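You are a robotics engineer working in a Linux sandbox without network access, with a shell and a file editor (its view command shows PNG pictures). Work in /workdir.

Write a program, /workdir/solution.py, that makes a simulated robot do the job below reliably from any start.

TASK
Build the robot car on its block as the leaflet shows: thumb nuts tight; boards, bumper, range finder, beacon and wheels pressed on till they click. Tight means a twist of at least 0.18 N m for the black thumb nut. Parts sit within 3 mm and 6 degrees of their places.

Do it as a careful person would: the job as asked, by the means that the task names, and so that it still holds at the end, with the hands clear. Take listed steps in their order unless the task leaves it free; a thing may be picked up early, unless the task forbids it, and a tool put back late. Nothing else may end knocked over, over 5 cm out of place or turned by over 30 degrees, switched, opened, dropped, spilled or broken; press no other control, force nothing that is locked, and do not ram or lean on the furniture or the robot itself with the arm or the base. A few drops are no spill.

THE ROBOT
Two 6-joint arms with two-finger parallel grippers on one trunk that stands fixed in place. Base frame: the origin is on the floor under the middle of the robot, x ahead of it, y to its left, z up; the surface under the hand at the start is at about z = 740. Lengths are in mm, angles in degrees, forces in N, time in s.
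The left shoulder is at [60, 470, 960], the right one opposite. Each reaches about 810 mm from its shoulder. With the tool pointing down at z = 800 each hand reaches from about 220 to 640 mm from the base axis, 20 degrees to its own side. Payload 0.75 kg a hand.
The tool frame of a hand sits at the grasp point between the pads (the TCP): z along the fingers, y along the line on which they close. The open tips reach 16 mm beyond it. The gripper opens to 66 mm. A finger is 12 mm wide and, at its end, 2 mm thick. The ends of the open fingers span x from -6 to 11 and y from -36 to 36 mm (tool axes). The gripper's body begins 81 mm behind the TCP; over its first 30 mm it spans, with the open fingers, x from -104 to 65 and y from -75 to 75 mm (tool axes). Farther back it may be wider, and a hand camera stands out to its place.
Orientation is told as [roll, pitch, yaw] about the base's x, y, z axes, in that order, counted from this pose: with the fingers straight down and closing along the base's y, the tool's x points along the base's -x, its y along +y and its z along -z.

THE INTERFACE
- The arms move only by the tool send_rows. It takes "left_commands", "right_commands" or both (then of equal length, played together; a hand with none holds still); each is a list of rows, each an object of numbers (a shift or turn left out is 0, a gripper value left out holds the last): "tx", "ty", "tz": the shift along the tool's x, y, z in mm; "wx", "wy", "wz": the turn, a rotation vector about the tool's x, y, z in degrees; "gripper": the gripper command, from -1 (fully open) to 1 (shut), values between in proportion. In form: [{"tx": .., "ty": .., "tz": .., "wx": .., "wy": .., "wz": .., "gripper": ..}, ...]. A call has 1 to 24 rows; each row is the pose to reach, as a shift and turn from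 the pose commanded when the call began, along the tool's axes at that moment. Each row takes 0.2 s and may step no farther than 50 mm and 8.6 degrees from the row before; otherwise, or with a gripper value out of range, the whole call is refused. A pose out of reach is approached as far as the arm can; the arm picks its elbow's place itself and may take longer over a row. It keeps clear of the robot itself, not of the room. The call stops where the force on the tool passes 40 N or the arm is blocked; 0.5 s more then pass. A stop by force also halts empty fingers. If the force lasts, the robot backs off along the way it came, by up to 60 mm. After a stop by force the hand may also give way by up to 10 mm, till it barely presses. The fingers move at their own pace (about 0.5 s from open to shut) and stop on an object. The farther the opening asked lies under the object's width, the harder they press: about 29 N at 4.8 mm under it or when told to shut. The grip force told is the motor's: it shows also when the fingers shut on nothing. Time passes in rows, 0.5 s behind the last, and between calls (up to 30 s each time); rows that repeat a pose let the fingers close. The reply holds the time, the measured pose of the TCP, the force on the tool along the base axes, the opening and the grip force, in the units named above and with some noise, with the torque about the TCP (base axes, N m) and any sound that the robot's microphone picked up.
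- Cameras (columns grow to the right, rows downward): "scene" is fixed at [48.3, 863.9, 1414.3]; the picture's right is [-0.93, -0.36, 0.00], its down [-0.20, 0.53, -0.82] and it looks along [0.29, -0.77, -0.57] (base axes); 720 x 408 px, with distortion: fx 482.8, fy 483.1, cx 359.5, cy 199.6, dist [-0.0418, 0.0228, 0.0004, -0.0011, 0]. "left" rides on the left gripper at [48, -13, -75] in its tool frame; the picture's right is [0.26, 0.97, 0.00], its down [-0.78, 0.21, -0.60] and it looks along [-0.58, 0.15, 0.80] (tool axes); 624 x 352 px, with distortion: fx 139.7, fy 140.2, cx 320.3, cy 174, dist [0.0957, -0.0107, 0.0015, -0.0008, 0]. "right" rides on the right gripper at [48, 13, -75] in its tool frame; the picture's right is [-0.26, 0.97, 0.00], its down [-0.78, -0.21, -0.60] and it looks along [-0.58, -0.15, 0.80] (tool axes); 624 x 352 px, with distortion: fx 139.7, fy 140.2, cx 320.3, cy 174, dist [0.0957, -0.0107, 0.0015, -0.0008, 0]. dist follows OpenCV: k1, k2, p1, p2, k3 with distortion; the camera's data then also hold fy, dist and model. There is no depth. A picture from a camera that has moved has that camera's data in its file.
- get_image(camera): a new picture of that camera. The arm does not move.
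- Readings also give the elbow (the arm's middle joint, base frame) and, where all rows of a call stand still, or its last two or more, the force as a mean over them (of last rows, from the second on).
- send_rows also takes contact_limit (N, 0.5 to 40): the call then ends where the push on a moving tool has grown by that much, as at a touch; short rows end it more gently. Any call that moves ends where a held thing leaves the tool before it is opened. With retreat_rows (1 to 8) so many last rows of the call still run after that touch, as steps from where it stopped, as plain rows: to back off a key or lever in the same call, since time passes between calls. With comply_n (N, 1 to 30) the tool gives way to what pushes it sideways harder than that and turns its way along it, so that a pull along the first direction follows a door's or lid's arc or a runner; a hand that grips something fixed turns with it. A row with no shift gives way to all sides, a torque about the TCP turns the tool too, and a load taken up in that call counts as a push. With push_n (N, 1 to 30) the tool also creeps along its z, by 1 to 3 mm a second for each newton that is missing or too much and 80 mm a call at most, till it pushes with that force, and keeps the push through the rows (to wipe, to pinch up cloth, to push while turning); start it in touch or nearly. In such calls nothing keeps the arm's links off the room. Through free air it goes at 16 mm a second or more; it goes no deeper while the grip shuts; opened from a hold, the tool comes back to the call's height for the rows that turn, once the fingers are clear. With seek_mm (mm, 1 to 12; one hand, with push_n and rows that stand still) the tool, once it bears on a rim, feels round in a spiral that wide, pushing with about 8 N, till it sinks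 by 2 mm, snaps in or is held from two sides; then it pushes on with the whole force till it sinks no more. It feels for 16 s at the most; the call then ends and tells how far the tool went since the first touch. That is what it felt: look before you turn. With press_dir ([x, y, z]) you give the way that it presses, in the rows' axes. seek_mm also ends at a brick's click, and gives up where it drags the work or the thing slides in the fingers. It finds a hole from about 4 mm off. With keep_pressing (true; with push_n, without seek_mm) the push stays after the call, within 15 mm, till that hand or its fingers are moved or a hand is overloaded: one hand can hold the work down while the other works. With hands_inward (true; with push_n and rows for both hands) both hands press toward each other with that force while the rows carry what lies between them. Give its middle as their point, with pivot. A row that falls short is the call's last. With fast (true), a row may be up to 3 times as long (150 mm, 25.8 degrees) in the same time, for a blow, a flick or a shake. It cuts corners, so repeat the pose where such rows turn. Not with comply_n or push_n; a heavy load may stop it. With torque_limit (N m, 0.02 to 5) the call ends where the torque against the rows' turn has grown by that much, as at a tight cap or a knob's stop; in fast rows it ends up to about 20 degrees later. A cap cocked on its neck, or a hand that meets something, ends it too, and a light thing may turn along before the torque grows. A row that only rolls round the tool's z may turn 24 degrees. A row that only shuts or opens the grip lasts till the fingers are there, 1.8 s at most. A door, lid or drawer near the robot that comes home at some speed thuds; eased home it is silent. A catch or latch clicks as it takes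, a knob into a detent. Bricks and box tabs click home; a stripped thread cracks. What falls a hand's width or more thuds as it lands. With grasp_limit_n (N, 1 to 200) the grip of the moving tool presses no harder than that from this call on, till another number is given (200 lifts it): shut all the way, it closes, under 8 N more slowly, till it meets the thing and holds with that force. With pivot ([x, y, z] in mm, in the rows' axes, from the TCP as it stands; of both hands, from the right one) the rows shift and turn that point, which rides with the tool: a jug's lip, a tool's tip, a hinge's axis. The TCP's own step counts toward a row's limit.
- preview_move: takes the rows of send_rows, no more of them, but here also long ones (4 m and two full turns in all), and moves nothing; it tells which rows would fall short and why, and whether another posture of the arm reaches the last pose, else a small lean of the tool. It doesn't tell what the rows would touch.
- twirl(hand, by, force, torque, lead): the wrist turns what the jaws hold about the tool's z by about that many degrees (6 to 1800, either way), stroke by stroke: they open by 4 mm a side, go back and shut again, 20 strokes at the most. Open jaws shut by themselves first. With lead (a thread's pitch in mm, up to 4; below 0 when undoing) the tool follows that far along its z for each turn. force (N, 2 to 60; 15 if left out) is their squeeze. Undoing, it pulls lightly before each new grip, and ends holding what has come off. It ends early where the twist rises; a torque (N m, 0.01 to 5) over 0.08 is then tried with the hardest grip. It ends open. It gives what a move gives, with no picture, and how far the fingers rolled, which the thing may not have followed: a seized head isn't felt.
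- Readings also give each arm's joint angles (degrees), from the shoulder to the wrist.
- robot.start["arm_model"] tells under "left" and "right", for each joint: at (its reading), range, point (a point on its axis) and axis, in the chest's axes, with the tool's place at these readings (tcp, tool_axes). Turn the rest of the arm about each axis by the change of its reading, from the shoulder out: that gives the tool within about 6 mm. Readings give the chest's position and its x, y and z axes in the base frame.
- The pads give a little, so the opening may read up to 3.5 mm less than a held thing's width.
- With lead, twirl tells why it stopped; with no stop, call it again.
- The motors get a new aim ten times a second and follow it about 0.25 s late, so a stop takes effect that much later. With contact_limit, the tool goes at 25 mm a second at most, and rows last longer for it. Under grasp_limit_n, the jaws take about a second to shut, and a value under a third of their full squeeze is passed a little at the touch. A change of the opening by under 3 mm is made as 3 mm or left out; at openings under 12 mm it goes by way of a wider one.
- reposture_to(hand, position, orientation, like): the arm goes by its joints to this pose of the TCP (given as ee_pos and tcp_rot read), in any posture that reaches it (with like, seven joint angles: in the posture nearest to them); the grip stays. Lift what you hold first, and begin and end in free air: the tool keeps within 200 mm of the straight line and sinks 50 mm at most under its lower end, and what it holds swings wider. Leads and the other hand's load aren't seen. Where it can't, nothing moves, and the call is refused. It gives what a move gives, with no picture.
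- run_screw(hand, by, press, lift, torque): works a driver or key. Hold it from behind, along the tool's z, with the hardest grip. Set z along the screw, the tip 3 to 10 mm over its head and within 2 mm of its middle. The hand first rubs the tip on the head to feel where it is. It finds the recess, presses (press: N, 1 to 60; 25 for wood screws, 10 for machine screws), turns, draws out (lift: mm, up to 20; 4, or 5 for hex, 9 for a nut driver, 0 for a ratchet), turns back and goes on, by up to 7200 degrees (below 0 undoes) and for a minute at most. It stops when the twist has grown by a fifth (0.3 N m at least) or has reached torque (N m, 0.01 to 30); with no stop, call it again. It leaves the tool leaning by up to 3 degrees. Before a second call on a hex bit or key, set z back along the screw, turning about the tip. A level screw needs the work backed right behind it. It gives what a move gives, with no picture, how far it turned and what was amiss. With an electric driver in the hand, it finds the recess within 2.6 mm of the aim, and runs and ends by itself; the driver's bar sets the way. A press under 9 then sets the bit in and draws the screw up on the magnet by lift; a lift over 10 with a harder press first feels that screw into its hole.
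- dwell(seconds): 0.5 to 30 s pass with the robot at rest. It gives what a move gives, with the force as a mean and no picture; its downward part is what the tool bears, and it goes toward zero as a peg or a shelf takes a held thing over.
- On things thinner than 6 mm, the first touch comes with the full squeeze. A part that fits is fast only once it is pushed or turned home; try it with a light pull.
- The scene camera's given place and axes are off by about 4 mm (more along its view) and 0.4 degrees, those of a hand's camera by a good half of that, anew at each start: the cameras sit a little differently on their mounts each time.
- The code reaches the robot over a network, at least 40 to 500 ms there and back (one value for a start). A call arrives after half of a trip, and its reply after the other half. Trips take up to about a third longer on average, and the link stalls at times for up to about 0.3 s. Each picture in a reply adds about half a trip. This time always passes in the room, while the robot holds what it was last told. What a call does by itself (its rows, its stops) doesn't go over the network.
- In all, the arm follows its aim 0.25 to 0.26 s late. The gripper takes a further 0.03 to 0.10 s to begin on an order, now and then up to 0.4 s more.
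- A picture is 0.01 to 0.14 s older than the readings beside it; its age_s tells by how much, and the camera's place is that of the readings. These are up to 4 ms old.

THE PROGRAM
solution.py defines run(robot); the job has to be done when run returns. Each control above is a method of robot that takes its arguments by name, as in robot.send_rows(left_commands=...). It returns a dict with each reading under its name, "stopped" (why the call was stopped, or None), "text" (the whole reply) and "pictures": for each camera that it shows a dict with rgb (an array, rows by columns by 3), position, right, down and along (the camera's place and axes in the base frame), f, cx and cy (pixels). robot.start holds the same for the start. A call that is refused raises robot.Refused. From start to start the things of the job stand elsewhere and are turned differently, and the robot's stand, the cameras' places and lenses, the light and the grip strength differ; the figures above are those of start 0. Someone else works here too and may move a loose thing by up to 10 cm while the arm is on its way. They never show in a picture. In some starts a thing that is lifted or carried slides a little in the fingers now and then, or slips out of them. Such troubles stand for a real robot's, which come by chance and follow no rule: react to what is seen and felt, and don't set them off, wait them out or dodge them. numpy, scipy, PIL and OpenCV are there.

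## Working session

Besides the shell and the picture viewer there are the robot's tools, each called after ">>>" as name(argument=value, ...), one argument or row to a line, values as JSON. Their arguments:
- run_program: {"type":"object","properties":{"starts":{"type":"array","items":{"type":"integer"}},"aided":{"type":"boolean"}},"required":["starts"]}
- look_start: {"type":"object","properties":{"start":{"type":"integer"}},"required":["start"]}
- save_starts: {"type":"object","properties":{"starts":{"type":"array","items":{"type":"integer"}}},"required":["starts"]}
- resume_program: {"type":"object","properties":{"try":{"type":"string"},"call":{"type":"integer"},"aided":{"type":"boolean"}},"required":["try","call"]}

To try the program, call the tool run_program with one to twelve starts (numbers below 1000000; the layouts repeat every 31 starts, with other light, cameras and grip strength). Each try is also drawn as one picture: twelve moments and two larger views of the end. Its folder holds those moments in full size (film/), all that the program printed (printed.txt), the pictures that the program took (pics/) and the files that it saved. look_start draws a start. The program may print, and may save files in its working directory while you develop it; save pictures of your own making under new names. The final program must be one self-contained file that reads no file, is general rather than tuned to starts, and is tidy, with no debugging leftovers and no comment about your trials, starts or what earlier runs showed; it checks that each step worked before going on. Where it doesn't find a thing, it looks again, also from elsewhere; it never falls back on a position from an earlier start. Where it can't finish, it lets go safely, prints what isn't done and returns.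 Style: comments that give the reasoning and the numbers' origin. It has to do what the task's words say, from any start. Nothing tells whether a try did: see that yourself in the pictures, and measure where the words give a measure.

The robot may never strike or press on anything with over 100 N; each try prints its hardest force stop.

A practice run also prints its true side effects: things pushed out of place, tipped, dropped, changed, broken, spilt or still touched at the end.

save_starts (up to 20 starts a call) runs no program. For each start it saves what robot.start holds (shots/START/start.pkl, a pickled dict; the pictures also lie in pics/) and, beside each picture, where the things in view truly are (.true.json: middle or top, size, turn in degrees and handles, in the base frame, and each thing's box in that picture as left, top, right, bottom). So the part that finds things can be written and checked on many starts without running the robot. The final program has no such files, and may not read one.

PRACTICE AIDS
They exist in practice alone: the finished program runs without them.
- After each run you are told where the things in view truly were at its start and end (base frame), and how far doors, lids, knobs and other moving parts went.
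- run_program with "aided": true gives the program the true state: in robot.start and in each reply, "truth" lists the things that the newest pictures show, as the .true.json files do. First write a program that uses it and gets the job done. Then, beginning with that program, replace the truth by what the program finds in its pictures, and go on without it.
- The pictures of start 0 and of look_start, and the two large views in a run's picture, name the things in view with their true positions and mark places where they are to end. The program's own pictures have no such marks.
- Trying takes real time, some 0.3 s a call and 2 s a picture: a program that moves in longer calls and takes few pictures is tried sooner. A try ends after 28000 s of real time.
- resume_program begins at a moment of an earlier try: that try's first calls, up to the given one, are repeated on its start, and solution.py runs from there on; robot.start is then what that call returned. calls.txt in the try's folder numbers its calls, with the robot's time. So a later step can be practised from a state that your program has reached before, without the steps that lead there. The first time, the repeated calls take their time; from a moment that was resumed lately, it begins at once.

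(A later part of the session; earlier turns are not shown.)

```bash
cd /workdir && cat src/j_build.py
```

```text
# ----------------------------------------------------------------------------------------------
# Building.
# ----------------------------------------------------------------------------------------------

# A part goes in from about 1 mm off, and the arm scatters by half of that.
# The third number turns it, by so many mm at its ends.
PECKS = [(0, 0, 0), (0, 0, 0), *[(*p, 0) for p in circle((0, 0), 1.1, 6)[[0, 3, 1, 4, 2, 5]]], (0, 0, 1), (0, 0, -1),
         *[(*p, k % 3 - 1) for k, p in enumerate(circle((0, 0), 2.1, 11)[np.arange(11) * 4 % 11])]]
TIGHT = 0.18            # N m, from the task
IN_SEAT = (0.7, 0.7, 0.3, 0.2, 0.2, 1.5)      # the play that guides and studs leave a part
MOST_LEGS, MOST_TROUBLES = 24, 8              # for one part


class Builder(Handler):

    def __init__(self, robot):
        super().__init__(robot)
        self.done, self.leg = [], None

    def seat(self, part):
        """What goes on the deck goes where the deck really is."""
        on_deck = self.deck.fitted and part.seat[2, 3] == DECK_TOP and not part.thread
        return (self.deck.world() @ inverse(self.deck.seat) if on_deck else self.chassis.T) @ part.seat

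    def next_leg(self, part):
        """If a loose part leaves no room for a grip, that part is taken out of the way first."""
        goals, obstacles = part.twins(self.seat(part)), self.obstacles(part)
        if leg := plan(self.arms, part, goals, obstacles):
            return leg
        loose = [p for p in self.parts if p in obstacles and not p.fitted]
        if wish := plan(self.arms, part, goals, [node for node in obstacles if node not in loose]):
            for other in loose:
                if np.isinf(crowding(part, wish.start, wish.grip, False, [other])):
                    leg = leg or plan(self.arms, other, [], self.obstacles(other))
        if leg is None:
            raise Failed(f"no hand has the reach and the room for the {part.name}")
        return leg

    def install(self, part):
        """After any trouble the hand is freed and the part looked for anew."""
        handled, troubles = part, 0
        for _ in range(MOST_LEGS):
            self.leg = None
            try:
                for lost in (handled, part):
                    if not lost.found:
                        self.look_for(lost)
                leg = self.leg = self.next_leg(part)
                handled = leg.part
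                note("leg", handled.name, leg.arm.side, leg.cost, leg.last, "lean", [round(np.degrees(np.arccos(-(T @ leg.grip.T)[2, 2].clip(-1, 1)))) for T in (leg.start, leg.end)], apply(leg.grip.T, PINCH), "slant", leg.grip.slant, "ROUGH" * leg.grip.rough)
                if self.approach(leg):
                    self.pick(leg.arm, leg.part, leg.grip)
                    if leg.last:
                        return self.insert(leg.arm, part, leg.end)
                    self.set_down(leg.arm, leg.end)
            except Failed as trouble:
                print(f"Trouble: {trouble}.")
                note("TROUBLE", trouble)
                if self.leg:
                    self.withdraw(self.leg)
                handled.found, troubles = False, troubles + 1
                if troubles == MOST_TROUBLES:
                    break
        raise Failed(f"the {part.name} couldn't be fitted")

    def withdraw(self, leg):
        """Free the hand: a part that it still holds goes back to where it was taken from."""
        arm, part = leg.arm, leg.arm.held
        if part and arm.width > 5:
            try:
                self.go(arm, shifted(arm.tool.T, part.out * (part.entry + HOVER)), 0.25, free=False)
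                return self.set_down(arm, leg.start)
            except Failed as trouble:
                print(f"Trouble: {trouble}.")
                note("TROUBLE in withdrawing", trouble)
        self.let_go(arm, max(arm.width + RELEASE, leg.grip.opening))

    def pecks(self, arm, seat, mouth=(0, 0, 0)):
        """Lower the held part again and again, each time a little beside, and yield where its mouth
        has got to. Sliding it about on the rim instead would drag the chassis along."""
        part = arm.held
        axes, entry = np.c_[X, np.cross(part.out, X), part.out], part.entry

        def above(height, x=0.0, y=0.0, twist=0.0):
            yaw = np.degrees(twist / np.abs(part.corners[:, :2]).max()) * bool(part.period)
            return self.holding(arm, shifted(seat @ flat(0, 0, 0, yaw), axes @ (x, y, height)))

        def off():
            return (apply(part.world(), mouth) - apply(seat, mouth)) @ axes

        self.travel(arm, above(entry + HOVER))
        self.watch(arm, 0.4)
        for count, beside in enumerate(PECKS):
            if not self.has_room(arm, shifted(seat, part.out * 3)):
                raise Failed(f"the {part.name} has slid too far in the jaws")
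            self.go(arm, above(entry + 5, *beside), 0.25)
            if count % 3 == 0:
                self.watch(arm, 0.4)
            self.go(arm, above(max(entry - 9, -2), *beside), 0.1, free=False)
            note("peck", np.array(beside), off())
            yield off()
            self.go(arm, above(entry + 10, *off()[:2], beside[2]), free=False)
        raise Failed(f"the {part.name} doesn't go in")

    def insert(self, arm, part, seat):
        (self.hinge if part is self.deck else self.click_in if part.push else self.lower_in)(arm, seat)
        self.let_go(arm, part.grip.width + RELEASE, self.chassis)
        self.verify(arm, part, shifted(seat, Z * part.thread))

    def lower_in(self, arm, seat):
        """Heights are known to 2.5 mm or so; a part is in once it is 4 mm under the rim."""
        part = arm.held
        for off in self.pecks(arm, seat):
            if off[2] < max(part.entry - 4, part.thread + 3.5):
                self.go(arm, self.holding(arm, shifted(seat, (*off[:2], part.thread - 3))), 0.2, free=False)
                height = part.world()[2, 3] - seat[2, 3]
                note("lowered", height)
                if height < part.thread + 4:
                    return

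    def click_in(self, arm, seat):
        """The guides are too low to tell their rim from the catch for sure, but the click tells.
        The part is pressed where it lands lower than it has so far, and now and then in any case."""
        part, clicks, rim = arm.held, arm.clicks, arm.held.entry + 0.3
        try:
            for count, off in enumerate(self.pecks(arm, seat)):
                if arm.clicks == clicks and (off[2] < rim - 1.3 or count % 4 == 3):
                    self.press(arm, part.centre(), -part.out, part.push)
                    rim = min(rim, off[2] + 0.6)
                    if arm.clicks == clicks:      # the push may have shifted it in the jaws
                        self.watch(arm, 0.4)
                if arm.clicks > clicks:
                    return
        except Failed:
            if arm.clicks == clicks:              # what has clicked must never be pulled at
                raise

    def press(self, arm, point, way, most):
        """Push ever harder till something clicks, then ease off."""
        start, goal, clicks = arm.q.copy(), arm.q.copy(), arm.clicks
        for force in range(9, most + 1, 4):
            last, goal = goal, start + arm.bearing(start, point, way * force)
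            stopped = arm.follow([last, goal], 0.3, free=False)
            note("press", force, arm.clicks - clicks, stopped and stopped[:60], arm.reply[arm.side + "_contact_force"])
            if stopped:                       # the robot has eased off by itself
                return
            if arm.clicks > clicks:
                break
        arm.follow([goal, arm.q], 0.5, free=False)

    def hinge(self, arm, seat):
        """Thread the deck on the front stud with its rear end up, then swing that down on the other."""
        deck, front = arm.held, seat @ flat(-75, 0, 0)

        def swung(rear_up, beside=0.0):
            return front @ step((0, 0, 0, 0, -np.degrees(rear_up / 150), np.degrees(beside / 150))) @ flat(75, 0, 0)

        def over(x):
            """The height of the hole at x; the deck may tip in the jaws, so this takes a look."""
            self.watch(arm)
            note("hole", x, apply(inverse(seat) @ deck.world(), (x, 0, 0)))
            return apply(inverse(seat) @ deck.world(), (x, 0, 0))[2]

        off = next(off for off in self.pecks(arm, swung(10), (-75, 0, 0))
                   if off[2] < deck.entry - 4 and over(-75) < deck.entry - 3)
        off[2] = deck.entry - 7
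        for beside in (0, 0, 1.2, -1.2, 0, 2.4, -2.4, 3.6, -3.6):
            self.go(arm, self.holding(arm, shifted(swung(11, beside), off)), 0.2, free=False)
            self.go(arm, self.holding(arm, shifted(swung(1, beside), off)), 0.1, free=False)
            if over(75) < deck.entry - 2.5:
                return self.go(arm, self.holding(arm, shifted(seat, (*off[:2], -2.5))), 0.2, free=False)
        raise Failed("the deck doesn't go on the rear stud")

    def verify(self, arm, part, seat):
        """A part is in its seat if it has clicked, or unless it clearly shows to be raised or turned."""
        view, released = arm.view(), part.T
        seat = min(part.twins(seat), key=lambda T: norm(turn_of(inverse(T) @ part.world())))
        part.T = inverse(self.chassis.T) @ seat
        part.expect(IN_SEAT, pose(part.centre()))
        seated, T = self.inspect(arm, part, view=view), part.T
        part.T = released
        elsewhere = self.jostle(part, [view], self.scene(arm, part))
        rise = part.centre()[2] - apply(seat, part.middle)[2]
        yaw = abs(turn_of(inverse(seat) @ part.world())[2]) * bool(part.period)
        note("placed", part.name, seated, "else", elsewhere, rise, yaw)
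        if not part.push and clearly_better(elsewhere, max(seated, 0.75 * AGREES)) and (rise > 2.5 or yaw > 5):
            raise Failed(f"the {part.name} sits {rise:.0f} mm high and {yaw:.0f} degrees askew")
        part.T, part.fitted = T, True

    def tighten(self, nut):
        """Whether a nut has gone down only shows from the side."""
        way = stroke(self.arms, nut, self.seat(nut), self.obstacles(nut))
        if way is None:
            raise Failed(f"no hand has room to turn the {nut.name}")
        arm, grip, yaws = way
        for _ in range(4):
            try:
                self.screw(nut, arm, grip, yaws)
                for T in itertools.islice(self.viewpoints(arm, nut.centre(), 60, (0, 40, -40), 40), 1):
                    self.travel(arm, T)
                return self.verify(arm, nut, self.seat(nut))
            except Failed as trouble:
                print(f"Trouble: {trouble}.")
                note("TROUBLE", trouble)
                self.let_go(arm, grip.width + 14)
        raise Failed(f"the {nut.name} isn't tight")

    def screw(self, nut, arm, grip, yaws):
        """Run a nut down stroke by stroke, counting its turns, then turn on till the jaws slip, which they
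        do at 0.4 N m or so."""
        seat, opening, longest = self.seat(nut), grip.width + NUT_PLAY, yaws[0] - yaws[-1]

        def height():
            return nut.T[2, 3] - DECK_TOP

        def sink(by):
            nut.T = shifted(nut.seat, Z * np.clip(height() - by, 0, nut.thread))

        def tools(span):
            """Aimed 1 mm low, so that the hand never lifts the car by the nut."""
            return np.array([seat @ flat(0, 0, height() - 1, yaw) @ grip.T for yaw in yaws if yaw <= yaws[-1] + span])

        def swing(span, width, pieces=1, **options):
            """Go back with open jaws, then clockwise. Returns the torque read after each piece."""
            path, twists = arm.joints(tools(span)), []
            back = arm.joints(tools(longest))[::-1]
            back = back[np.abs(back - arm.q).sum(1).argmin():len(path)]
            self.check(arm, arm.follow(np.vstack([arm.q, back[1:], path[0]]), width=opening))
            for piece in np.array_split(path[1:], pieces):
                stopped = arm.follow(np.vstack([arm.q, piece]), width=width, free=False, **options)
                twists.append(np.nan if stopped else arm.reply[arm.side + "_wrist_torque"][2])
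            note(span, stopped and stopped[:70], height(), arm.width, np.array(twists), arm.miss(tools(span)[-1], PINCH))
            if arm.width < grip.width - 4:
                raise Failed(f"the jaws missed the {nut.name}")
            return np.array(twists)

        sink(0)
        note("stroke", arm.side, np.degrees(np.arccos(-grip.T[2, 2])), yaws[0], yaws[-1], height())
        self.use(arm)
        self.travel(arm, backed(tools(0)[0], STANDOFF), opening)
        self.sight_car(arm, arm.view())
        arm.settle(tools(0)[0], (1.2, 1.2, 1.5), PINCH, 3)
        count = 0
        while height() > 0.4:
            # In a long stroke the jaws would walk off a tight nut, so the last turns stop at a rising twist.
            span, count = min(longest, max(height() * 360 - 100, 36)), count + 1
            if np.isnan(swing(span, 0, **({"torque_limit": 0.15} if height() < 2.5 else {}))[0]):
                break
            sink(span / 360)
            if count % (1 + 280 // longest) == 0:
                self.sight_car(arm, arm.view())
        # The torque that is read holds the joints' friction; a stroke with open jaws tells how much.
        # The knurl makes the jaws' hold rise and fall every 30 degrees, so it is read thrice a stroke.
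        friction, twists = swing(36, opening, 3), [0, 0]
        while len(twists) < 1100 // min(longest, 36) and sorted(twists)[-2] < 1.5 * TIGHT:
            twists.append(np.nan_to_num(swing(36, 0, 3) - friction).max())
            sink(min(longest, 36) / 360)
        note("twists", np.array(twists))
        arm.follow([arm.aim, arm.q], 0.5, free=False)
        self.let_go(arm, opening)
        if sorted(twists)[-2] < TIGHT:
            raise Failed(f"the {nut.name} didn't get tight")

    def review(self):
        """Look at the finished car from both sides. Returns the parts on its outside that show from neither."""
        outside = [part for part in self.parts if part.seat[2, 3] > 30 or "wheel" in part.name or part.name == "bumper"]
        best = dict.fromkeys(outside, 0.0)
        for arm in self.arms:
            self.use(arm)
            for T in itertools.islice(self.viewpoints(arm, self.deck.centre(), 150, (0, 30, -30), 35), 1):
                self.travel(arm, T, FULLY_OPEN)
                seen = arm.sight(arm.view(), self.known() + arm.fingers, [], self.car())
                best = {part: max(best[part], seen[part][0]) for part in outside}
        note("review", {part.name: round(agreement, 2) for part, agreement in best.items()})
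        return [part for part in outside if best[part] < AGREES / 2]

    def build(self):
        self.find_all(self.survey())
        for part in self.parts:
            if not part.found:                # it would be an obstacle that isn't known
                with contextlib.suppress(Failed):
                    self.look_for(part)
        checkpoint(self, "found")  # dev
        self.assemble()  # dev

    def assemble(self):  # dev
        for part in self.parts:
            if part.fitted: continue  # dev
            self.install(part)
            if part.thread:
                self.tighten(part)
            self.done.append(part)
            checkpoint(self, part.name)  # dev
        for part in self.review():
            self.done.remove(part)

    def rest(self):
        """Put down what a hand still holds, and take both hands away."""
        for arm in self.arms:
            with contextlib.suppress(Failed):
                if arm.held:
                    self.withdraw(self.leg)
                self.travel(arm, station(arm.side, *PARKED), FULLY_OPEN)


def run(robot):
    builder = Builder(robot)
    try:
        builder.build()
    except Exception as trouble:              # whatever it is, the hands have to let go safely
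        print(f"Stopped: {trouble}.")
    builder.rest()
    missing = [part.name for part in builder.parts if part not in builder.done]
    print("Not done: " + ", ".join(missing) + "." if missing else "The car is built.")
```

```bash
cd /workdir && cat src/e_arm.py
```

```text
# ----------------------------------------------------------------------------------------------
# An arm. Its joints are: waist, shoulder, elbow, forearm roll, wrist pitch, tool roll.
# ----------------------------------------------------------------------------------------------

SHOULDERS = {"left": np.array([60.0, 470.0, 960.0]), "right": np.array([60.0, -470.0, 960.0])}
UPPER_ARM, FOREARM, HAND, BEND = 305.85, 300.0, 199.7, 11.23      # from robot.start["arm_model"]
DOWN = np.diag([-1.0, 1.0, -1.0])                                 # the tool at roll, pitch, yaw 0
# Just inside the joints' ranges. The elbow also keeps off the stretched arm and the wrist pitch off
# zero, where the robot would be free to flip the posture.
LOWEST, HIGHEST = np.array([-170, -95, 24, -168, 20, -168]), np.array([170, 69.5, 170, 168, 120, 168])
LIMITS = LOWEST - 4, HIGHEST + (4, 0.7, 4, 4, 4, 4)      # for corrections and retreats, which aren't planned
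JOINT_PACE = np.array([7, 4.5, 8, 12, 12, 16])      # degrees a row; faster moves trip the force stop
ROW_SHIFT, ROW_TURN, MOST_ROWS = 45.0, 7.7, 24      # 90 % of what a row may step
# By how many degrees each joint usually trails its aim, measured in free air: by its sag, and by
# its friction against the way it went. At the shoulder both grow with the arm's reach.
LAG = np.array([[0, 0.11], [-1.3, 0.91], [-0.36, 0.36], [0, 0.26], [-0.05, 0.17], [0, 0.2]])
LAG_SPREAD = np.array([[0.02, 0.02], [0.12, 0.08], [0.08, 0.08], [0.15, 0.07], [0.12, 0.05], [0.08, 0.06]])
SCATTER = np.array([0.45, 0.45, 0.45, 0.12, 0.12, 0.12])      # of where the tool comes to rest
STIFFNESS = np.array([43, 265, 227, 10.4, 37, 10.4])          # N m per radian
FULLY_OPEN = 66.0
PLATFORM = (182, 878)       # x and z of its front edge, with the room that preview_move asks for


def links(side, q):
    """A point on each joint's axis, the axes, and the tool's pose."""
    waist = turn(Z * q[0])
    upper, fore = waist @ turn(Y * (q[1] + BEND)), waist @ turn(Y * (q[1] + q[2]))
    rolled = fore @ turn(Z * q[3])
    R = rolled @ turn(Y * q[4]) @ turn(Z * q[5])
    shoulder = SHOULDERS[side]
    elbow = shoulder + UPPER_ARM * upper[:, 2]
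    wrist = elbow + FOREARM * fore[:, 2]
    return (np.array([shoulder, shoulder, elbow, wrist, wrist, wrist]),
            np.array([Z, waist[:, 1], waist[:, 1], fore[:, 2], rolled[:, 1], R[:, 2]]),
            pose(wrist + HAND * R[:, 2], R))


def forward(side, q):
    return links(side, q)[2]


def backward(side, T, straightest=BEND):
    """The joint angles of a tool pose, or of an array of them, with the elbow up. If the elbow would
    have to be straighter than this, the tool falls short."""
    x, y, z = np.moveaxis(T[..., :3, 3] - HAND * T[..., :3, 2] - SHOULDERS[side], -1, 0)
    cosine = (x * x + y * y + z * z - UPPER_ARM ** 2 - FOREARM ** 2) / (2 * UPPER_ARM * FOREARM)
    elbow = np.arccos(np.clip(cosine, -1, np.cos(np.radians(straightest - BEND))))
    upper = np.arctan2(np.hypot(x, y), z) - np.arctan2(FOREARM * np.sin(elbow), UPPER_ARM + FOREARM * np.cos(elbow))
    waist = np.arctan2(y, x)
    cw, sw, cp, sp = np.cos(waist), np.sin(waist), np.cos(upper + elbow), np.sin(upper + elbow)
    under, beside, along = (np.stack(v, -1) for v in ((cw * cp, sw * cp, -sp), (-sw, cw, 0 * cw), (cw * sp, sw * sp, cp)))
    tool = np.einsum("...i,...ij->j...", along, T[..., :3, :3])
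    roll = np.arctan2((beside * T[..., :3, 2]).sum(-1), (under * T[..., :3, 2]).sum(-1))
    q = np.stack([waist, upper, elbow, roll, np.arccos(np.clip(tool[2], -1, 1)), np.arctan2(tool[1], -tool[0])], -1)
    return np.degrees(q) + (0, -BEND, BEND, 0, 0, 0)


def twists(side, q):
    """The six-step of the tool per degree of each joint, as columns."""
    points, axes, T = links(side, q)
    return np.r_[(np.radians(np.cross(axes, T[:3, 3] - points)) @ T[:3, :3]).T, (axes @ T[:3, :3]).T]


def leaning(side, position, lean=0.0, spin=0.0):
    """A tool pose whose fingers point down and, by lean, away from the shoulder."""
    away = heading(np.array(position) - SHOULDERS[side])
    return pose(position, turn(Z * away) @ turn(Y * -lean) @ DOWN @ turn(Z * spin))


def camera_pose(picture):
    u, _, v = np.linalg.svd(np.array([picture["right"], picture["down"], picture["along"]], float).T)
    return pose(picture["position"], u @ v)


class Failed(Exception):
    """A step didn't work, for the reason given."""


class Arm:
    """Moves the true tool, not the one that the motors tell of.

    A Kalman filter learns the difference from every picture. Its state is: an offset of each
    joint, a shift of the base, a fixed step at the tool (the camera's mount) and a step that only
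    holds near the present posture. A second filter learns each joint's sag and friction, so that
    a move can be aimed beyond its goal by just what the joint will stay behind.
    """

    LOCAL = np.array([0.4, 0.4, 0.4, 0.1, 0.1, 0.1])      # what joint offsets leave unexplained
    UNKNOWN = np.r_[[4, 2, 2, 2, 2, 2], [30, 30, 6], [1, 1, 1, 0.3, 0.3, 0.3], LOCAL]

    def __init__(self, robot, side):
        self.robot, self.side = robot, side
        self.forget()
        self.lag, self.lag_covariance = LAG.ravel().copy(), np.diag(LAG_SPREAD.ravel() ** 2)
        self.tool = Node("tool", np.eye(4))
        self.fingers = [Node("finger", np.eye(4), finger_model(s), self.tool) for s in SIDES]
        self.q, self.balance, self.blur, self.clicks = None, np.ones(3), 1.1, 0
        self.read(robot.start)
        self.aim, self.held = self.q.copy(), None
        self.told_mount = inverse(forward(side, self.q)) @ camera_pose(robot.start["pictures"][side])
        self.camera = Node("camera", self.told_mount, parent=self.tool)

    # What the readings mean.

    def forget(self):
        self.error, self.covariance = np.zeros(21), np.diag(self.UNKNOWN ** 2)

    def true_pose(self, q):
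        e = self.error
        return shifted(forward(self.side, q + e[:6]), e[6:9]) @ step(e[9:15] + e[15:])

    def joints(self, T):
        """The readings at which the true tool has the pose T."""
        e = self.error
        return backward(self.side, pose(-e[6:9]) @ T @ inverse(step(e[9:15] + e[15:])), LIMITS[0][2] + e[2]) - e[:6]

    def reaches(self, T, margin=0.0):
        q = self.joints(T)
        return np.all((q > LOWEST + margin) & (q < HIGHEST - margin), -1)

    def over_platform(self, q, points):
        """How far these points of the tool keep from the arms' platform, as the robot reckons it."""
        return (apply(forward(self.side, q), points)[:, ::2] - PLATFORM).max(1).min()

    def call(self, control, **arguments):
        try:
            reply = getattr(self.robot, control)(**arguments)
        except self.robot.Refused as refusal:
            raise Failed(f"{control} was refused ({refusal})") from refusal
        self.clicks += any(line.startswith("heard") and "snap" in line for line in reply["text"].splitlines())
        return reply

    def read(self, reply):
        angles = Rotation.from_euler("xyz", reply[self.side + "_tcp_rot"], degrees=True)
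        self.reply, self.width = reply, reply[self.side + "_grip_width"]
        self.stand(backward(self.side, pose(reply[self.side + "_ee_pos"], angles.as_matrix() @ DOWN)), self.width)

    def stand(self, q, width):
        """Put the nodes where they are at these readings. The local error fades over 40 degrees."""
        if self.q is not None:
            kept = np.r_[np.ones(15), np.full(6, np.exp(-norm(q - self.q) / 40))]
            self.error *= kept
            self.covariance = self.covariance * np.outer(kept, kept) + np.diag((1 - kept ** 2) * self.UNKNOWN ** 2)
        self.q, self.tool.T = q, self.true_pose(q)
        for s, finger in zip(SIDES, self.fingers):
            finger.T = flat(0, s * width / 2, 0)

    def look(self):
        picture = self.call("get_image", camera=self.side)["pictures"][self.side]
        self.stand(backward(self.side, camera_pose(picture) @ inverse(self.told_mount)), self.width)
        return picture

    def view(self, picture=None):
        return View(picture or self.look(), self.camera, self.balance, self.blur)

    def sight(self, view, nodes, free, wanted, reaches=(6, 3), guess=None):
        """Fit a picture with the tool free too, and learn from where the tool turns out to be."""
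        before = self.true_pose(self.q)
        J = np.c_[twists(self.side, self.q + self.error[:6]), np.r_[before[:3, :3].T, np.zeros((3, 3))],
                  np.eye(6), np.eye(6)]
        S = J @ self.covariance @ J.T
        self.tool.expected, self.tool.covariance = before, S
        self.tool.T = before if guess is None else guess
        agreement = fit([view], nodes, [self.tool] + free, wanted, reaches)
        gain = self.covariance @ J.T @ np.linalg.inv(S)
        self.covariance = self.covariance - gain @ (S - self.tool.covariance) @ gain.T
        for _ in range(3):
            self.error = self.error + gain @ step_of(inverse(self.true_pose(self.q)) @ self.tool.T)
        return agreement

    # Moving.

    def anchor(self):
        """Make the commanded pose known again: rows count from it, and no reading tells it."""
        self.aim = self.q + self.trailing(self.q, np.zeros(6)) @ self.lag
        T = forward(self.side, self.aim)
        angles = Rotation.from_matrix(T[:3, :3] @ DOWN).as_euler("xyz", degrees=True)
        self.read(self.call("reposture_to", hand=self.side, position=T[:3, 3].tolist(), orientation=angles.tolist(),
                            like=list(map(float, self.reply[self.side + "_joint angles"]))))

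    def rows(self, a, b):
        """How many rows the tool needs between two sets of joint angles."""
        six = step_of(inverse(forward(self.side, a)) @ forward(self.side, b))
        return max(norm(six[:3]) / ROW_SHIFT, norm(six[3:]) / ROW_TURN)

    def send(self, aims, width=None, **options):
        """Send joint aims as rows, in halves where they are too long. Returns why the robot stopped, or None."""
        aims = [q for a, b in zip([self.aim, *aims], aims)
                for q in ([(a + b) / 2, b] if self.rows(a, b) > 1.07 else [b])]
        for first in range(0, len(aims), MOST_ROWS):
            part, origin = aims[first:first + MOST_ROWS], inverse(forward(self.side, self.aim))
            rows = [dict(zip(("tx", "ty", "tz", "wx", "wy", "wz"), step_of(origin @ forward(self.side, q)).tolist()))
                    for q in part]
            if width is not None:
                for row in rows:
                    row["gripper"] = float(np.clip(1 - 2 * width / FULLY_OPEN, -1, 1))
            self.read(self.call("send_rows", **{self.side + "_commands": rows}, **options))
            self.aim = np.array(part[-1])
            if stopped := self.reply["stopped"] or ("out of reach" if "out of reach" in self.reply["text"] else None):
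                self.anchor()
                return stopped
        return None

    def follow(self, path, pace=1.0, width=None, free=True, **options):
        """Run through a list of joint readings, easing in and out. In free air, learn from the end."""
        path = np.vstack([path[0], np.clip(path[1:], *LIMITS)])
        rows = [max(self.rows(a, b), *np.abs(b - a) / JOINT_PACE, 1e-6) for a, b in zip(path, path[1:])]
        times = np.r_[0, np.cumsum(rows)] / (0.9 * pace)
        count = int(np.ceil(times[-1] + min(2.5, 1.5 * times[-1])))
        speed = np.minimum(3, np.minimum(np.arange(1, count + 1), np.arange(count, 0, -1)))
        at = np.cumsum(speed) / speed.sum() * times[-1]
        aims, last, way = [] if width is None else [self.aim], self.q, np.zeros(6)      # the jaws move first
        ahead = self.aim - self.q
        for q in np.array([np.interp(at, times, joint) for joint in path.T]).T:
            moves = np.abs(q - last) > 0.04
            way = np.where(moves, np.sign(q - last), way)
            ahead = np.where(moves, self.trailing(q, way) @ self.lag, ahead)
            last = np.where(moves, q, last)
            aims.append(np.minimum(last + ahead, HIGHEST + (6, 0.3, 6, 6, 5, 6)))
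        travel = norm((path[-1] - path[0])[:5])
        self.lag_covariance += np.diag((LAG_SPREAD * (1, 0.4)).ravel() ** 2) * (0.01 + travel / 100)
        stopped = self.send(aims + aims[-1:], width, **options)
        if free and not stopped:
            self.learn_lag(way)
        return stopped

    def learn_lag(self, way):
        """Each joint that has moved now trails its aim by its sag and half its dead band."""
        moved = np.nonzero(way)[0]
        H = self.trailing(self.q, way)[moved]
        to_joints = np.linalg.inv(twists(self.side, self.q))[moved] * SCATTER
        S = H @ self.lag_covariance @ H.T + to_joints @ to_joints.T + np.eye(len(moved)) * 0.06 ** 2
        gain = self.lag_covariance @ H.T @ np.linalg.inv(S)
        surprise = (self.aim - self.q)[moved] - H @ self.lag
        if surprise @ np.linalg.solve(S, surprise) < 25:          # else something was touched
            self.lag += gain @ surprise
            self.lag_covariance -= gain @ H @ self.lag_covariance

    def trailing(self, q, way):
        """The matrix that turns the lag's twelve numbers into degrees at each joint."""
        points, _, T = links(self.side, q)
        masses = np.array([points[2], points[3], T[:3, 3] - 130 * T[:3, 2]]) - points[0]
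        lever = (masses @ turn(Z * q[0])[:, 0]) @ (0.6, 0.55, 1.0) / 1000      # 1 near the full reach
        rows = np.c_[np.ones(6), way]
        rows[1] *= lever, 0.17 + 0.83 * lever
        return block_diag(*rows)

    def motions(self, q, point):
        """The shift of a point of the room that rides with the tool, and the turn, per degree of each joint."""
        points, axes, _ = links(self.side, q + self.error[:6])
        return np.r_[np.radians(np.cross(axes, point - self.error[6:9] - points)).T, axes.T]

    def bearing(self, q, point, force):
        """How far beyond q the joints have to aim for the tool to push with a force at a point."""
        return np.degrees(np.degrees(self.motions(q, point)[:3].T @ force / 1000) / STIFFNESS)

    def arc(self, goal, start=None):
        """The path on which all joints turn evenly."""
        return np.linspace(self.q if start is None else self.joints(start), self.joints(goal), 16)

    def line(self, goal, start=None):
        """The path on which the tool goes straight."""
        start = self.true_pose(self.q) if start is None else start
        six = step_of(inverse(start) @ goal)
        return np.array([self.joints(start @ step(six * share)) for share in np.linspace(0, 1, 12)])

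    def miss(self, goal, point=(0, 0, 0)):
        """How far a point of the tool is from where it would be at the goal, in the room's axes."""
        return apply(goal, point) - apply(self.tool.T, point)

    def settle(self, goal, tolerance=(0.3, 0.3, 0.6), point=(0, 0, 0), tries=6, free=True):
        for _ in range(tries):
            if norm(self.miss(goal, point) / tolerance) < 1 and norm(turn_of(inverse(goal) @ self.tool.T)) < 0.7:
                return True
            if self.follow(self.line(goal), 0.4, free=free):
                return False
        return norm(self.miss(goal, point) / tolerance) < 1

    def grip(self, width, **options):
        return self.send([self.aim], width, **options)
```

```bash
cd /workdir && cat src/g_bench.py; cat dev/lib.py dev/harness.py dev/s.sh dev/n.sh
```

```text
# ----------------------------------------------------------------------------------------------
# The bench: calibrating both arms on the chassis and finding the parts.
# ----------------------------------------------------------------------------------------------

# Poses of the right hand as (place, lean, spin); the left hand mirrors them. From the overview the
# middle of the table shows clear of the fingers; the survey's views together cover its own half.
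PARKED = ((280, -470, 1000), 0, 0)
OVERVIEW = ((400, -110, 975), 28, -55)
SURVEY = (((520, -200, 930), 0, -120), ((440, -440, 930), 0, -100), ((300, -220, 930), 0, 0),
          ((280, -120, 930), 0, 60), ((560, -80, 930), 35, 120), ((600, -360, 930), 35, 120),
          ((440, -400, 930), 20, 120))
TABLE_AREA = (200, 800), (-580, 580)       # y from the chassis, which stands in the table's middle
AGREES = 0.2            # edges of the right model agree by 0.3 to 0.8, those of a wrong one by about 0.1
ON_TABLE = (6, 6, 0.3, 0.2, 0.2, 8)        # how a thing found on the table may be off: in x, y and yaw


def station(side, place, lean, spin):
    mirror = 1 if side == "right" else -1
    return leaning(side, np.multiply(place, (1, mirror, 1)), lean, spin * mirror)


class Bench:
    """What is known of the room. Its frame is the base's as the first arm reads it over the chassis."""

    def __init__(self, robot):
        self.arms = [Arm(robot, side) for side in ("right", "left")]
        self.table = Node("table", np.eye(4), [box((190, 920), (-620, 620), (700, TABLE_TOP), TABLE)])
        self.chassis = Node("chassis", np.eye(4), chassis_model())
        self.block = Node("block", np.eye(4), block_model(), self.chassis)
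        self.studs = Node("studs", np.eye(4), stud_model(), self.chassis)
        self.leaflet = Node("leaflet", np.eye(4), leaflet_model())
        self.fixed = [self.table]
        self.unseen = [Node("shanks", np.eye(4), [rod((s * 75, 0), 3.1, (0, 44), LIGHT) for s in SIDES], self.chassis)]
        self.parts = kit()
        self.deck, self.stand = self.part("deck"), Node("stand", np.eye(4), stand_model())
        self.breadboard = self.part("breadboard")

    def part(self, name):
        return next(p for p in self.parts if p.name == name)

    def known(self):
        return self.fixed + [p for p in self.parts if p.found]

    def with_last(self, node):
        """What is known, with this last: where it touches something, the edge then counts as its own."""
        return [other for other in self.known() if other is not node] + [node]

    def car(self):
        return [self.block, self.chassis] + [p for p in self.parts if p.fitted]

    def viewpoints(self, arm, target, away, spins, least_lean=0):
        """For each spin the most upright pose, if any, from which the target shows just clear of the fingertips."""
        for spin in spins:
            for lean in range(least_lean, 60, 5):
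                R = leaning(arm.side, target, lean, spin)[:3, :3]
                T = pose(target - R @ (35, 0, away), R)
                if arm.reaches(T, 3) and clearance(self.known(), apply(T, hand_points(FULLY_OPEN)[0])) > 12:
                    yield T
                    break

    def adapt(self, arm, picture):
        """Learn a camera's colour cast from the table, and its mount and blur from the fingers."""
        e = Evidence(arm.view(picture), [self.table], arm.fingers)
        index, shows = e.pixels(apply(inverse(e.view.camera.T), lattice((300, 640), (-400, 400), 10) + Z * TABLE_TOP))
        arm.balance = arm.balance * TABLE / np.median(e.view.image.reshape(-1, 3)[index[shows]], 0)
        view = arm.view(picture)
        arm.camera.expect((4, 4, 6, 0.05, 0.05, 0.05))
        snap(view, arm.fingers, arm.fingers, arm.camera, grid(evenly(6, 2), evenly(6, 2), evenly(12, 2), [0], [0], [0]), 24)
        fit([view], arm.fingers, [arm.camera], arm.fingers, (12, 8, 5, 3))

        def likeness(blur):
            view.blur = blur
            best = np.sort(Edges(view, arm.fingers, arm.fingers, 2).correlation.max(1))
            return best[-len(best) // 3:].mean()

        arm.blur = max((0.7, 0.9, 1.2, 1.5, 1.9), key=likeness)

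    def sight_car(self, arm, view, reaches=(6, 3), guess=None):
        agreement = arm.sight(view, self.known() + arm.fingers, [], self.car(), reaches, guess)
        return agreement[self.chassis][0]

    def calibrate(self, arm):
        """Find the chassis, then look at it in different postures to part the joints' offsets."""
        place, lean, spin = OVERVIEW
        for shift in ((0, 0, 0), (-40, 30, 20), (40, -30, 0)):
            arm.follow(arm.arc(station(arm.side, np.add(place, shift), lean, spin)), width=FULLY_OPEN)
            picture = arm.look()
            self.adapt(arm, picture)
            view = arm.view(picture)
            score, T = search([Evidence(view, [self.table], arm.fingers)], surface(self.chassis.solids, 300),
                              [flat(0, 0, CHASSIS_TOP)], range(-12, 13, 6), lattice((420, 640), (-170, 170), 6))
            if T is None:
                continue
            if self.chassis not in self.fixed:
                self.chassis.T, self.table.T = flat(*T[:3, 3]), flat(0, T[1, 3], 0)
                self.fixed += [self.block, self.chassis, self.studs]
            # First by its outline alone: from far off, one guide would be taken for the next.
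            outline = [self.block, Node("plate", np.eye(4), self.chassis.solids[:2], self.chassis)]
            arm.sight(view, [self.table] + outline + arm.fingers, [], outline, (20, 20, 14, 10, 6),
                      self.chassis.T @ inverse(T) @ arm.tool.T)
            arm.covariance = np.diag(arm.UNKNOWN ** 2)      # that step was too long to be linear
            agreement = self.sight_car(arm, view, (6, 4, 3))
            note("chassis", arm.side, score, step_of(T), agreement, arm.error[:9], arm.blur)
            if agreement > 0.25:
                break
            arm.forget()
        else:
            raise Failed("the chassis wasn't found")
        if arm is self.arms[0]:                # the search's coarse place needn't stay in the frame
            self.chassis.T = shifted(self.chassis.T, -arm.error[6:9] * (1, 1, 0))
            arm.error[6:8] = 0
            arm.stand(arm.q, arm.width)
        evidence = [Evidence(view, self.known(), arm.fingers)]
        across = wrap(heading(self.chassis.T[:3, 3] - SHOULDERS[arm.side]) + 90, 180)
        return evidence + [self.glance(arm, T, (10, 6, 3))
                           for T in self.viewpoints(arm, self.chassis.T[:3, 3], 130, (-across, 180 - across))]

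    def glance(self, arm, T=None, reaches=(5, 3)):
        if T is not None:
            arm.follow(arm.arc(T), width=FULLY_OPEN)
        view, before = arm.view(), arm.tool.T
        agreement = self.sight_car(arm, view, reaches)
        note("glance", arm.side, agreement, step_of(inverse(before) @ arm.tool.T))
        return Evidence(view, self.known(), arm.fingers)

    def park(self, arm):
        arm.follow(arm.arc(station(arm.side, *PARKED)))

    def survey(self):
        evidence = []
        for arm in self.arms:
            arm.anchor()
        self.park(self.arms[1])
        for arm in self.arms:
            evidence += self.calibrate(arm)
            evidence += [self.glance(arm, station(arm.side, *s)) for s in SURVEY]
            self.park(arm)
        return evidence

    def fit_on_table(self, node, T, evidence, reaches=(5, 3), count=3):
        """Put a thing where a search saw it and fit it to the nearest pictures that show it."""
        node.T, node.parent = T, None
        node.expect(ON_TABLE, pose(node.centre()))
        return fit(showing(node, evidence)[:count], self.with_last(node), [node], [node], reaches)[node][0]

    def explain(self, node, evidence):
        for e in evidence:
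            e.explain(self.known(), e.view.window([node], 4))

    def find_leaflet(self, evidence):
        """Its lower edge is a line with bare table before it and at its ends, and none behind it."""
        cells = lattice((540, 900), (-540, 540), 6)
        odd = oddness(evidence, cells + Z * (TABLE_TOP + 2)).reshape(61, -1)
        behind = lattice((6, 30), (-204, 204), 12)
        bare = np.vstack([lattice((-18, -6), (-204, 204), 12), lattice((0, 12), (-246, -222), 6),
                          lattice((0, 12), (222, 246), 6)])
        shifts, best = lattice((620, 800), (-240, 240), 6), (0.3, None)
        for yaw in range(-24, 25, 2):
            at = [((shifts[:, None] + apply(flat(0, 0, 0, yaw), p) - cells[0]) / 6 + 0.5).astype(int) for p in (behind, bare)]
            inside, outside = (odd[i[..., 0].clip(0, 60), i[..., 1]].mean(1) for i in at)
            k = (inside - outside).argmax()
            best = max(best, (inside[k] - outside[k], flat(*shifts[k, :2], TABLE_TOP, yaw)), key=lambda b: b[0])
        if best[1] is not None:
            agreement = self.fit_on_table(self.leaflet, best[1], evidence, (10, 6, 4), 5)
            note("leaflet", best[0], agreement, step_of(best[1]), step_of(self.leaflet.T))
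            self.fixed.append(self.leaflet)
            self.explain(self.leaflet, evidence)

    def guess(self, part, evidence, shifts, R):
        """Search for a part that lies turned by R; returns its score and pose."""
        period = part.period if abs((R @ part.axis)[2]) > 0.9 else 360
        return search(evidence, part.skin, [part.resting(R)], range(0, period or 1, 15), shifts)

    def judge(self, part, T, evidence):
        """Fit a guess, and the same turned end for end. Returns the better one's agreement and pose.

        A wheel or the breadboard looks alike both ways from afar, so it is taken to face as it did.
        """
        faced, middle, fits = part.T[:3, :3] @ Y, pose(apply(T, part.middle)), []
        for start in (T, middle @ flat(0, 0, 0, 180) @ inverse(middle) @ T):
            if (part.axis[2] and part is not self.breadboard) or start[:3, 1] @ faced > -0.01 or abs(start[2, 1]) > 0.7:
                fits.append((self.fit_on_table(part, start, evidence), part.T))
        return max(fits, key=lambda f: f[0])

    def find_all(self, evidence):
        """What explains the most comes first, so that no small part is seen in a corner of a big one."""
        self.find_leaflet(evidence)
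        shifts = {part: lattice(*TABLE_AREA, 5) + Y * self.chassis.T[1, 3] for part in self.parts}
        shifts[self.deck] -= Z * self.stand.low[2]
        guesses, tries = {}, dict.fromkeys(self.parts, 4)
        while wanted := [p for p in self.parts if not p.found and tries[p]]:
            for part in wanted:
                if part not in guesses:
                    guesses[part] = self.guess(part, evidence, shifts[part], part.lying)
            part = max(wanted, key=lambda p: (guesses[p][0] - 0.15) * p.size)
            score, T = guesses.pop(part)
            if T is None:
                tries[part] = 0
                continue
            tries[part] -= 1
            part.T = np.eye(4)
            agreement, part.T = self.judge(part, T, evidence)
            note("find", part.name, score, agreement, part.centre().round(), round(heading(part.T[:3, 0])))
            if agreement > AGREES:
                part.found = True
                self.explain(part, evidence)
                guesses = {p: g for p, g in guesses.items() if g[1] is None
                           or norm(apply(g[1], p.middle) - part.centre()) > (p.size + part.size) / 2}
            else:
                shifts[part] = shifts[part][np.linalg.norm((shifts[part] - apply(T, part.middle))[:, :2], axis=1) > 20]
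        for kind in ("motor", "wheel"):                       # of a pair, each lies on its own side
            left, right = self.part("left " + kind), self.part("right " + kind)
            if left.found and right.found and left.centre()[1] < right.centre()[1]:
                left.T, right.T = right.T, left.T
        if self.deck.found:
            self.stand.T = self.deck.T.copy()
            self.fixed.append(self.stand)
"offline: all of src in this namespace plus viewing helpers"
import glob,re,pickle,json,time,sys,os
P=lambda v:v
for f in sorted(glob.glob('/workdir/src/*.py')): exec(compile(open(f).read(),f,'exec'))
exec(open('/workdir/dev/harness.py').read())
from PIL import Image
def load(f): return Loader(open(f,'rb')).load()
def label(im,t):
    im=np.ascontiguousarray(im);cv2.putText(im,str(t),(3,14),0,0.45,(255,255,0),1);return im
def sheet(ims,cols,fn='/workdir/tmp/a.png'):
    h=max(i.shape[0] for i in ims);w=max(i.shape[1] for i in ims);rows=-(-len(ims)//cols);o=np.zeros((rows*h,cols*w,3),np.uint8)
    for k,i in enumerate(ims): o[k//cols*h:k//cols*h+i.shape[0],k%cols*w:k%cols*w+i.shape[1]]=i
    Image.fromarray(o).save(fn)
def pictures(run,side=None):
    o=[]
    for f in sorted(glob.glob(f'{run}/pics/*.png')):
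        n,s=os.path.basename(f)[:-4].split('_')[:2]
        if s=='scene' or (side and s!=side) or not os.path.exists(f[:-3]+'json'): continue
        p=json.load(open(f[:-3]+'json'));p['rgb']=np.array(Image.open(f).convert('RGB'));p['side']=s;p['n']=int(n);o.append(p)
    return o
def start_of(k):
    class R: start=pickle.load(open(f'/workdir/shots/{k}/start.pkl','rb'))
    return R
def see(a,p,w=66): a.stand(backward(a.side,camera_pose(p)@inverse(a.told_mount)),w)
def ovs(run,ns=None,cols=4,size=300):
    run=glob.glob(f'/workdir/runs/{run}*')[0];fs=sorted(glob.glob(run+'/ov*.jpg'));fs=[f for f in fs if ns is None or int(f[-8:-4]) in ns];ims=[]
    for f in fs:
        im=np.array(Image.open(f));k=size/max(im.shape[:2]);ims.append(label(cv2.resize(im,None,fx=k,fy=k,interpolation=cv2.INTER_AREA),f[-8:-4]))
    sheet(ims,cols)
def offline(run,n):
    class R: start=Refused=None
    os.chdir('/workdir/tmp');b=resumed(R(),run,n);os.chdir('/workdir');return b
def why(b,p,end=True,top=3):
    obs=b.obstacles(p);ghost=Node('ghost',np.eye(4),p.solids)
    for a in b.arms:
        rows=[]
        for T in p.twins(b.seat(p) if end else p.world())[::3 if p.period==0 else 1]:
            tools=T@np.array([g.T for g in p.grips]);c=strain(a,tools,p.entry+HOVER if end else LIFT);ghost.T=T
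            for k in np.nonzero(np.isfinite(c))[0]:
                g=p.grips[k];pts,m=hand_points(min(g.opening,g.width+RELEASE) if end else g.opening)
                sw=np.vstack([apply(backed(tools[k],by),pts) for by in (0,20,STANDOFF)])
                r=[(clearance([o],sw,np.tile(m,3),4.),o.name) for o in obs]+[(clearance([ghost],sw,0,4.),'own')]
                rows.append((min(r),np.degrees(np.arccos(-tools[k][2,2].clip(-1,1))),tools[k][2,0]>0,apply(g.T,PINCH),c[k]))
        rows.sort(key=lambda r:-r[0][0]);print(' ',p.name,'end' if end else 'start',a.side,len(rows),' '.join(f'[{r[0][0]:.1f} {r[0][1]} lean{r[1]:.0f} up{int(r[2])} {r[3].round()} c{r[4]:.1f}]' for r in rows[:top]))
def shot(run,n):
    "Builder and View as they were at debug picture n"
    S=pickle.load(open(glob.glob(f'/workdir/runs/{run}*/st{n}.pkl')[0],'rb'))
    class R: start=pickle.load(open('/workdir/shots/0/start.pkl','rb'))
    b=Builder(R());restore(b,S);a=[x for x in b.arms if x.side==S['side']][0]
    v=a.view(R.start['pictures'][a.side]);v.image=S['image'].astype(np.float32);return b,a,v,b.part(S['part'])
def zoom(v,nodes,c,h,size=330,edges=True):
    T=v.camera.world();z=c-T[:3,3];z/=norm(z);x=np.cross(T[:3,1],z);x/=norm(x);y=np.cross(z,x)
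    a=(np.arange(size)-size/2+.5)/size*2*h;A,B=np.meshgrid(a,a);uv=v.pixels(c+A[...,None]*x+B[...,None]*y).astype(np.float32)
    im=(255*(cv2.remap(v.image,uv,None,cv2.INTER_CUBIC).clip(0,255)/255)**.7).astype(np.uint8)
    l,t=np.maximum(uv.reshape(-1,2).min(0).astype(int)-2,0);r,b=np.minimum(uv.reshape(-1,2).max(0).astype(int)+3,(WIDTH,HEIGHT));col=draw(v,nodes,(l,t,r,b),4)[0]
    col=cv2.remap(col,(uv-np.float32([l,t])+.5)*4-.5,None,cv2.INTER_LINEAR).clip(0,255).astype(np.uint8)
    if edges: g=cv2.Canny(col,10,24)>0;im[g&(np.indices(g.shape).sum(0)%4<2)]=(255,0,255)
    return im
def dry(b):
    "make sends only record"
    b.sent=[]
    for a in b.arms:
        def snd(aims,width=None,a=a,**k):
            b.sent.append((a.side,a.aim.copy(),np.array(aims)));a.aim=np.array(aims[-1]);a.stand(a.aim.copy(),a.width if width is None else width)
        a.send=snd
    return b
def shots(pat,name,held=None,fitted=False):
    o=[]
    for f in sorted(glob.glob(f'/workdir/runs/{pat}*/st*.pkl')):
        S=pickle.load(open(f,'rb'))
        if name in S['part'] and held in (None,any(a[2] for a in S['arms'])): o.append((f.split('/')[-2],int(f.split('st')[-1][:-4])))
    return o
def drawn(v,nodes,c,h,size=330):
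    w=copy.copy(v);w.image=soften(draw(v,nodes)[0],2,.6);return zoom(w,[],c,h,size,False)
import pickle,time,os,sys
np.set_printoptions(suppress=True,linewidth=220,precision=2)
class Proxy:
    "counts and logs calls"
    def __init__(s,robot,n=0,verbose=False):
        s.robot,s.n,s.start,s.Refused,s.verbose,s.log=robot,n,robot.start,robot.Refused,verbose,open('log.txt','w')
    def __getattr__(s,name):
        def call(**kw):
            r=getattr(s.robot,name)(**kw);s.n+=1
            a={k:(len(v) if k.endswith('commands') else v) for k,v in kw.items()}
            print('####',s.n,name,a,'\n',r.get('text'),file=s.log,flush=True)
            return r
        return call
def _cls(n): return globals()[n]
def _new(n): c=globals()[n];return c.__new__(c)
class _Named:
    pass
class Saver(pickle.Pickler):
    def persistent_id(s,o):
        if isinstance(o,Proxy): return 'robot'
        if (isinstance(o,type) or callable(o)) and globals().get(getattr(o,'__name__',''),None) is o and getattr(o,'__module__',None)==_cls.__module__: return 'g:'+o.__name__
class Loader(pickle.Unpickler):
    robot=None
    def persistent_load(s,p): return Loader.robot if p=='robot' else globals()[p[2:]]
def dump(o,f):
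    with open(f,'wb') as h: Saver(h).dump(o)
def overlay(v,nodes,window=None,s=2,gamma=.75):
    window=window or (0,0,WIDTH,HEIGHT);l,t,r,b=window
    col,near,num,_=draw(v,nodes,window,s)
    im=cv2.resize(v.image[t:b,l:r],None,fx=s,fy=s,interpolation=cv2.INTER_CUBIC).clip(0,255);im=(255*(im/255)**gamma).astype(np.uint8)
    g=col.sum(2);e=np.zeros(g.shape,bool);e[:,1:]|=np.abs(np.diff(g,axis=1))>14;e[1:]|=np.abs(np.diff(g,axis=0))>14
    im[e]=(0.5*im[e]+0.5*np.array([255,40,255])).astype(np.uint8);return im
def note(*a):
    print(*[f'{x:.2f}' if isinstance(x,(float,np.floating)) else x for x in a],flush=True,file=NOTES)
NOTES=open('notes.txt','a') if 'runs' in os.getcwd() else sys.stdout
SHOW=[0]
def debug(b,arm,view,nodes,part,agreement,before,was):
    n=getattr(arm.robot,'n',0);f=lambda v:'['+' '.join(f'{x:.1f}' for x in v)+']'
    ref=max((x for x in agreement if x is not part),key=lambda x:agreement[x][1])
    note(f'  #{n} see {agreement[part][0]:.2f}/{agreement[part][1]} {ref.name[:5]} {agreement[ref][0]:.2f} tool',f(step_of(inverse(before)@arm.tool.T)),'part',f(step_of(pose(-part.middle)@inverse(was)@part.T@pose(part.middle))))
    pickle.dump(dict(state(b),side=arm.side,part=part.name,image=view.image.astype(np.float16),extra=None),open(f'st{n}.pkl','wb'))
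    l,t,r,bb=view.window([part],45)
    if r-l>8 and bb-t>8: cv2.imwrite(f'ov{n:04d}.jpg',overlay(view,nodes,(l,t,r,bb),3 if r-l<170 else 2)[...,::-1])
def state(b):
    nodes=[b.table,b.chassis,b.block,b.studs,b.leaflet,b.stand]+b.parts;nm=lambda n:None if n is None else n.name if n.name!='tool' else [a.side for a in b.arms if a.tool is n][0]
    plain=lambda o:{k:v for k,v in vars(o).items() if k in('T','found','fitted','votes','error','covariance','lag','lag_covariance','q','aim','width','balance','blur','told_mount','reply','clicked')}
    S=dict(nodes={n.name:(plain(n),nm(n.parent)) for n in nodes},fixed=[n.name for n in b.fixed],unseen=[(n.name,n.T,[s.corners for s in n.solids]) for n in b.unseen[1:]],arms=[(plain(a),a.camera.T,nm(a.held)) for a in b.arms])
    for a in S['arms']: a[0]['reply']={k:v for k,v in a[0]['reply'].items() if k not in('pictures',)}
    return S
def restore(b,S):
    nodes={n.name:n for n in [b.table,b.chassis,b.block,b.studs,b.leaflet,b.stand]+b.parts};nodes.update({a.side:a.tool for a in b.arms});nodes[None]=None
    for k,(d,p) in S['nodes'].items(): d.pop('raised',0);vars(nodes[k]).update(d);nodes[k].parent=nodes[p]
    b.fixed=[nodes[k] for k in S['fixed']];b.unseen+=[Node(n,T,[Solid(c,DARK) for c in cs]) for n,T,cs in S['unseen']]
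    for a,(d,C,h) in zip(b.arms,S['arms']): vars(a).update({k:v for k,v in d.items() if not k.startswith('lag') or d['lag'].ndim==1});a.camera.T=C;a.held=nodes[h];a.held and setattr(a.held,'grip',a.held.grips[0]);q=a.q;a.q=None;a.stand(q,a.width)
def checkpoint(b,what='',extra=None):
    n=b.arms[0].robot.n;S=state(b);S['extra']=extra;pickle.dump(S,open(f'cp{n}.pkl','wb'));note('== checkpoint',n,what)
def resumed(robot,run,n):
    import glob
    S=pickle.load(open(glob.glob(f'/workdir/runs/{run}*/cp{n}.pkl')[0],'rb'))
    robot=Proxy(robot,n);robot.start=pickle.load(open('/workdir/shots/0/start.pkl','rb'));b=Builder(robot);restore(b,S);b.extra=S['extra'];return b
def truth_of(b,name):
    r=max((a.reply for a in b.arms),key=lambda r:r.get('time',0));t=r.get('truth') or []
    return [(x['centre'],x['yaw'],x.get('tilt')) for x in (t['things'] if isinstance(t,dict) else t) if name in x['name']]
_send=Arm.send
def send(a,aims,width=None,**kw):
    q0,a0=a.q.copy(),a.aim.copy();r=_send(a,aims,width,**kw)
    if 'runs' in os.getcwd():
        with open('moves.pkl','ab') as h: pickle.dump(dict(n=a.robot.n,side=a.side,q0=q0,a0=a0,aims=np.array(aims),q=a.q.copy(),lag=a.lag.copy(),F=a.reply[a.side+'_contact_force'],M=a.reply[a.side+'_wrist_torque'],t=a.reply['time'],held=a.held and a.held.name,stopped=r),h)
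    return r
Arm.send=send
def moves(run):
    import glob
    o=[];h=open(glob.glob(f'/workdir/runs/{run}*')[0]+'/moves.pkl','rb')
    try:
        while 1: o.append(pickle.load(h))
    except EOFError: return o
def extra_text(r): return [l for l in r['text'].split('\n') if not l.startswith(('left_','right_','chest','time','left joints','right joints'))]
#!/bin/bash
# summary of the runs with this prefix (default: newest)
p=${1:-$(ls /workdir/runs | tail -1 | cut -c1-3)}
for d in /workdir/runs/${p}*; do echo "== $(basename $d) $(grep checkpoint $d/notes.txt | tail -1)"; grep -E "TROUBLE|FAILED|DONE|SLID|^room|^travel|^twists|FLIP" $d/notes.txt | cut -c1-140
awk '/^peck/{n++} /^placed/{printf "%s:%d ", substr($2,1,5), n; n=0} END{print ""}' $d/notes.txt; done
#!/bin/bash
# notes of the newest (or given) run
d=$(ls -d /workdir/runs/${1}* | tail -1); cut -c1-${2:-170} $d/notes.txt; tail -5 $d/printed.txt 2>/dev/null | cut -c1-200
```

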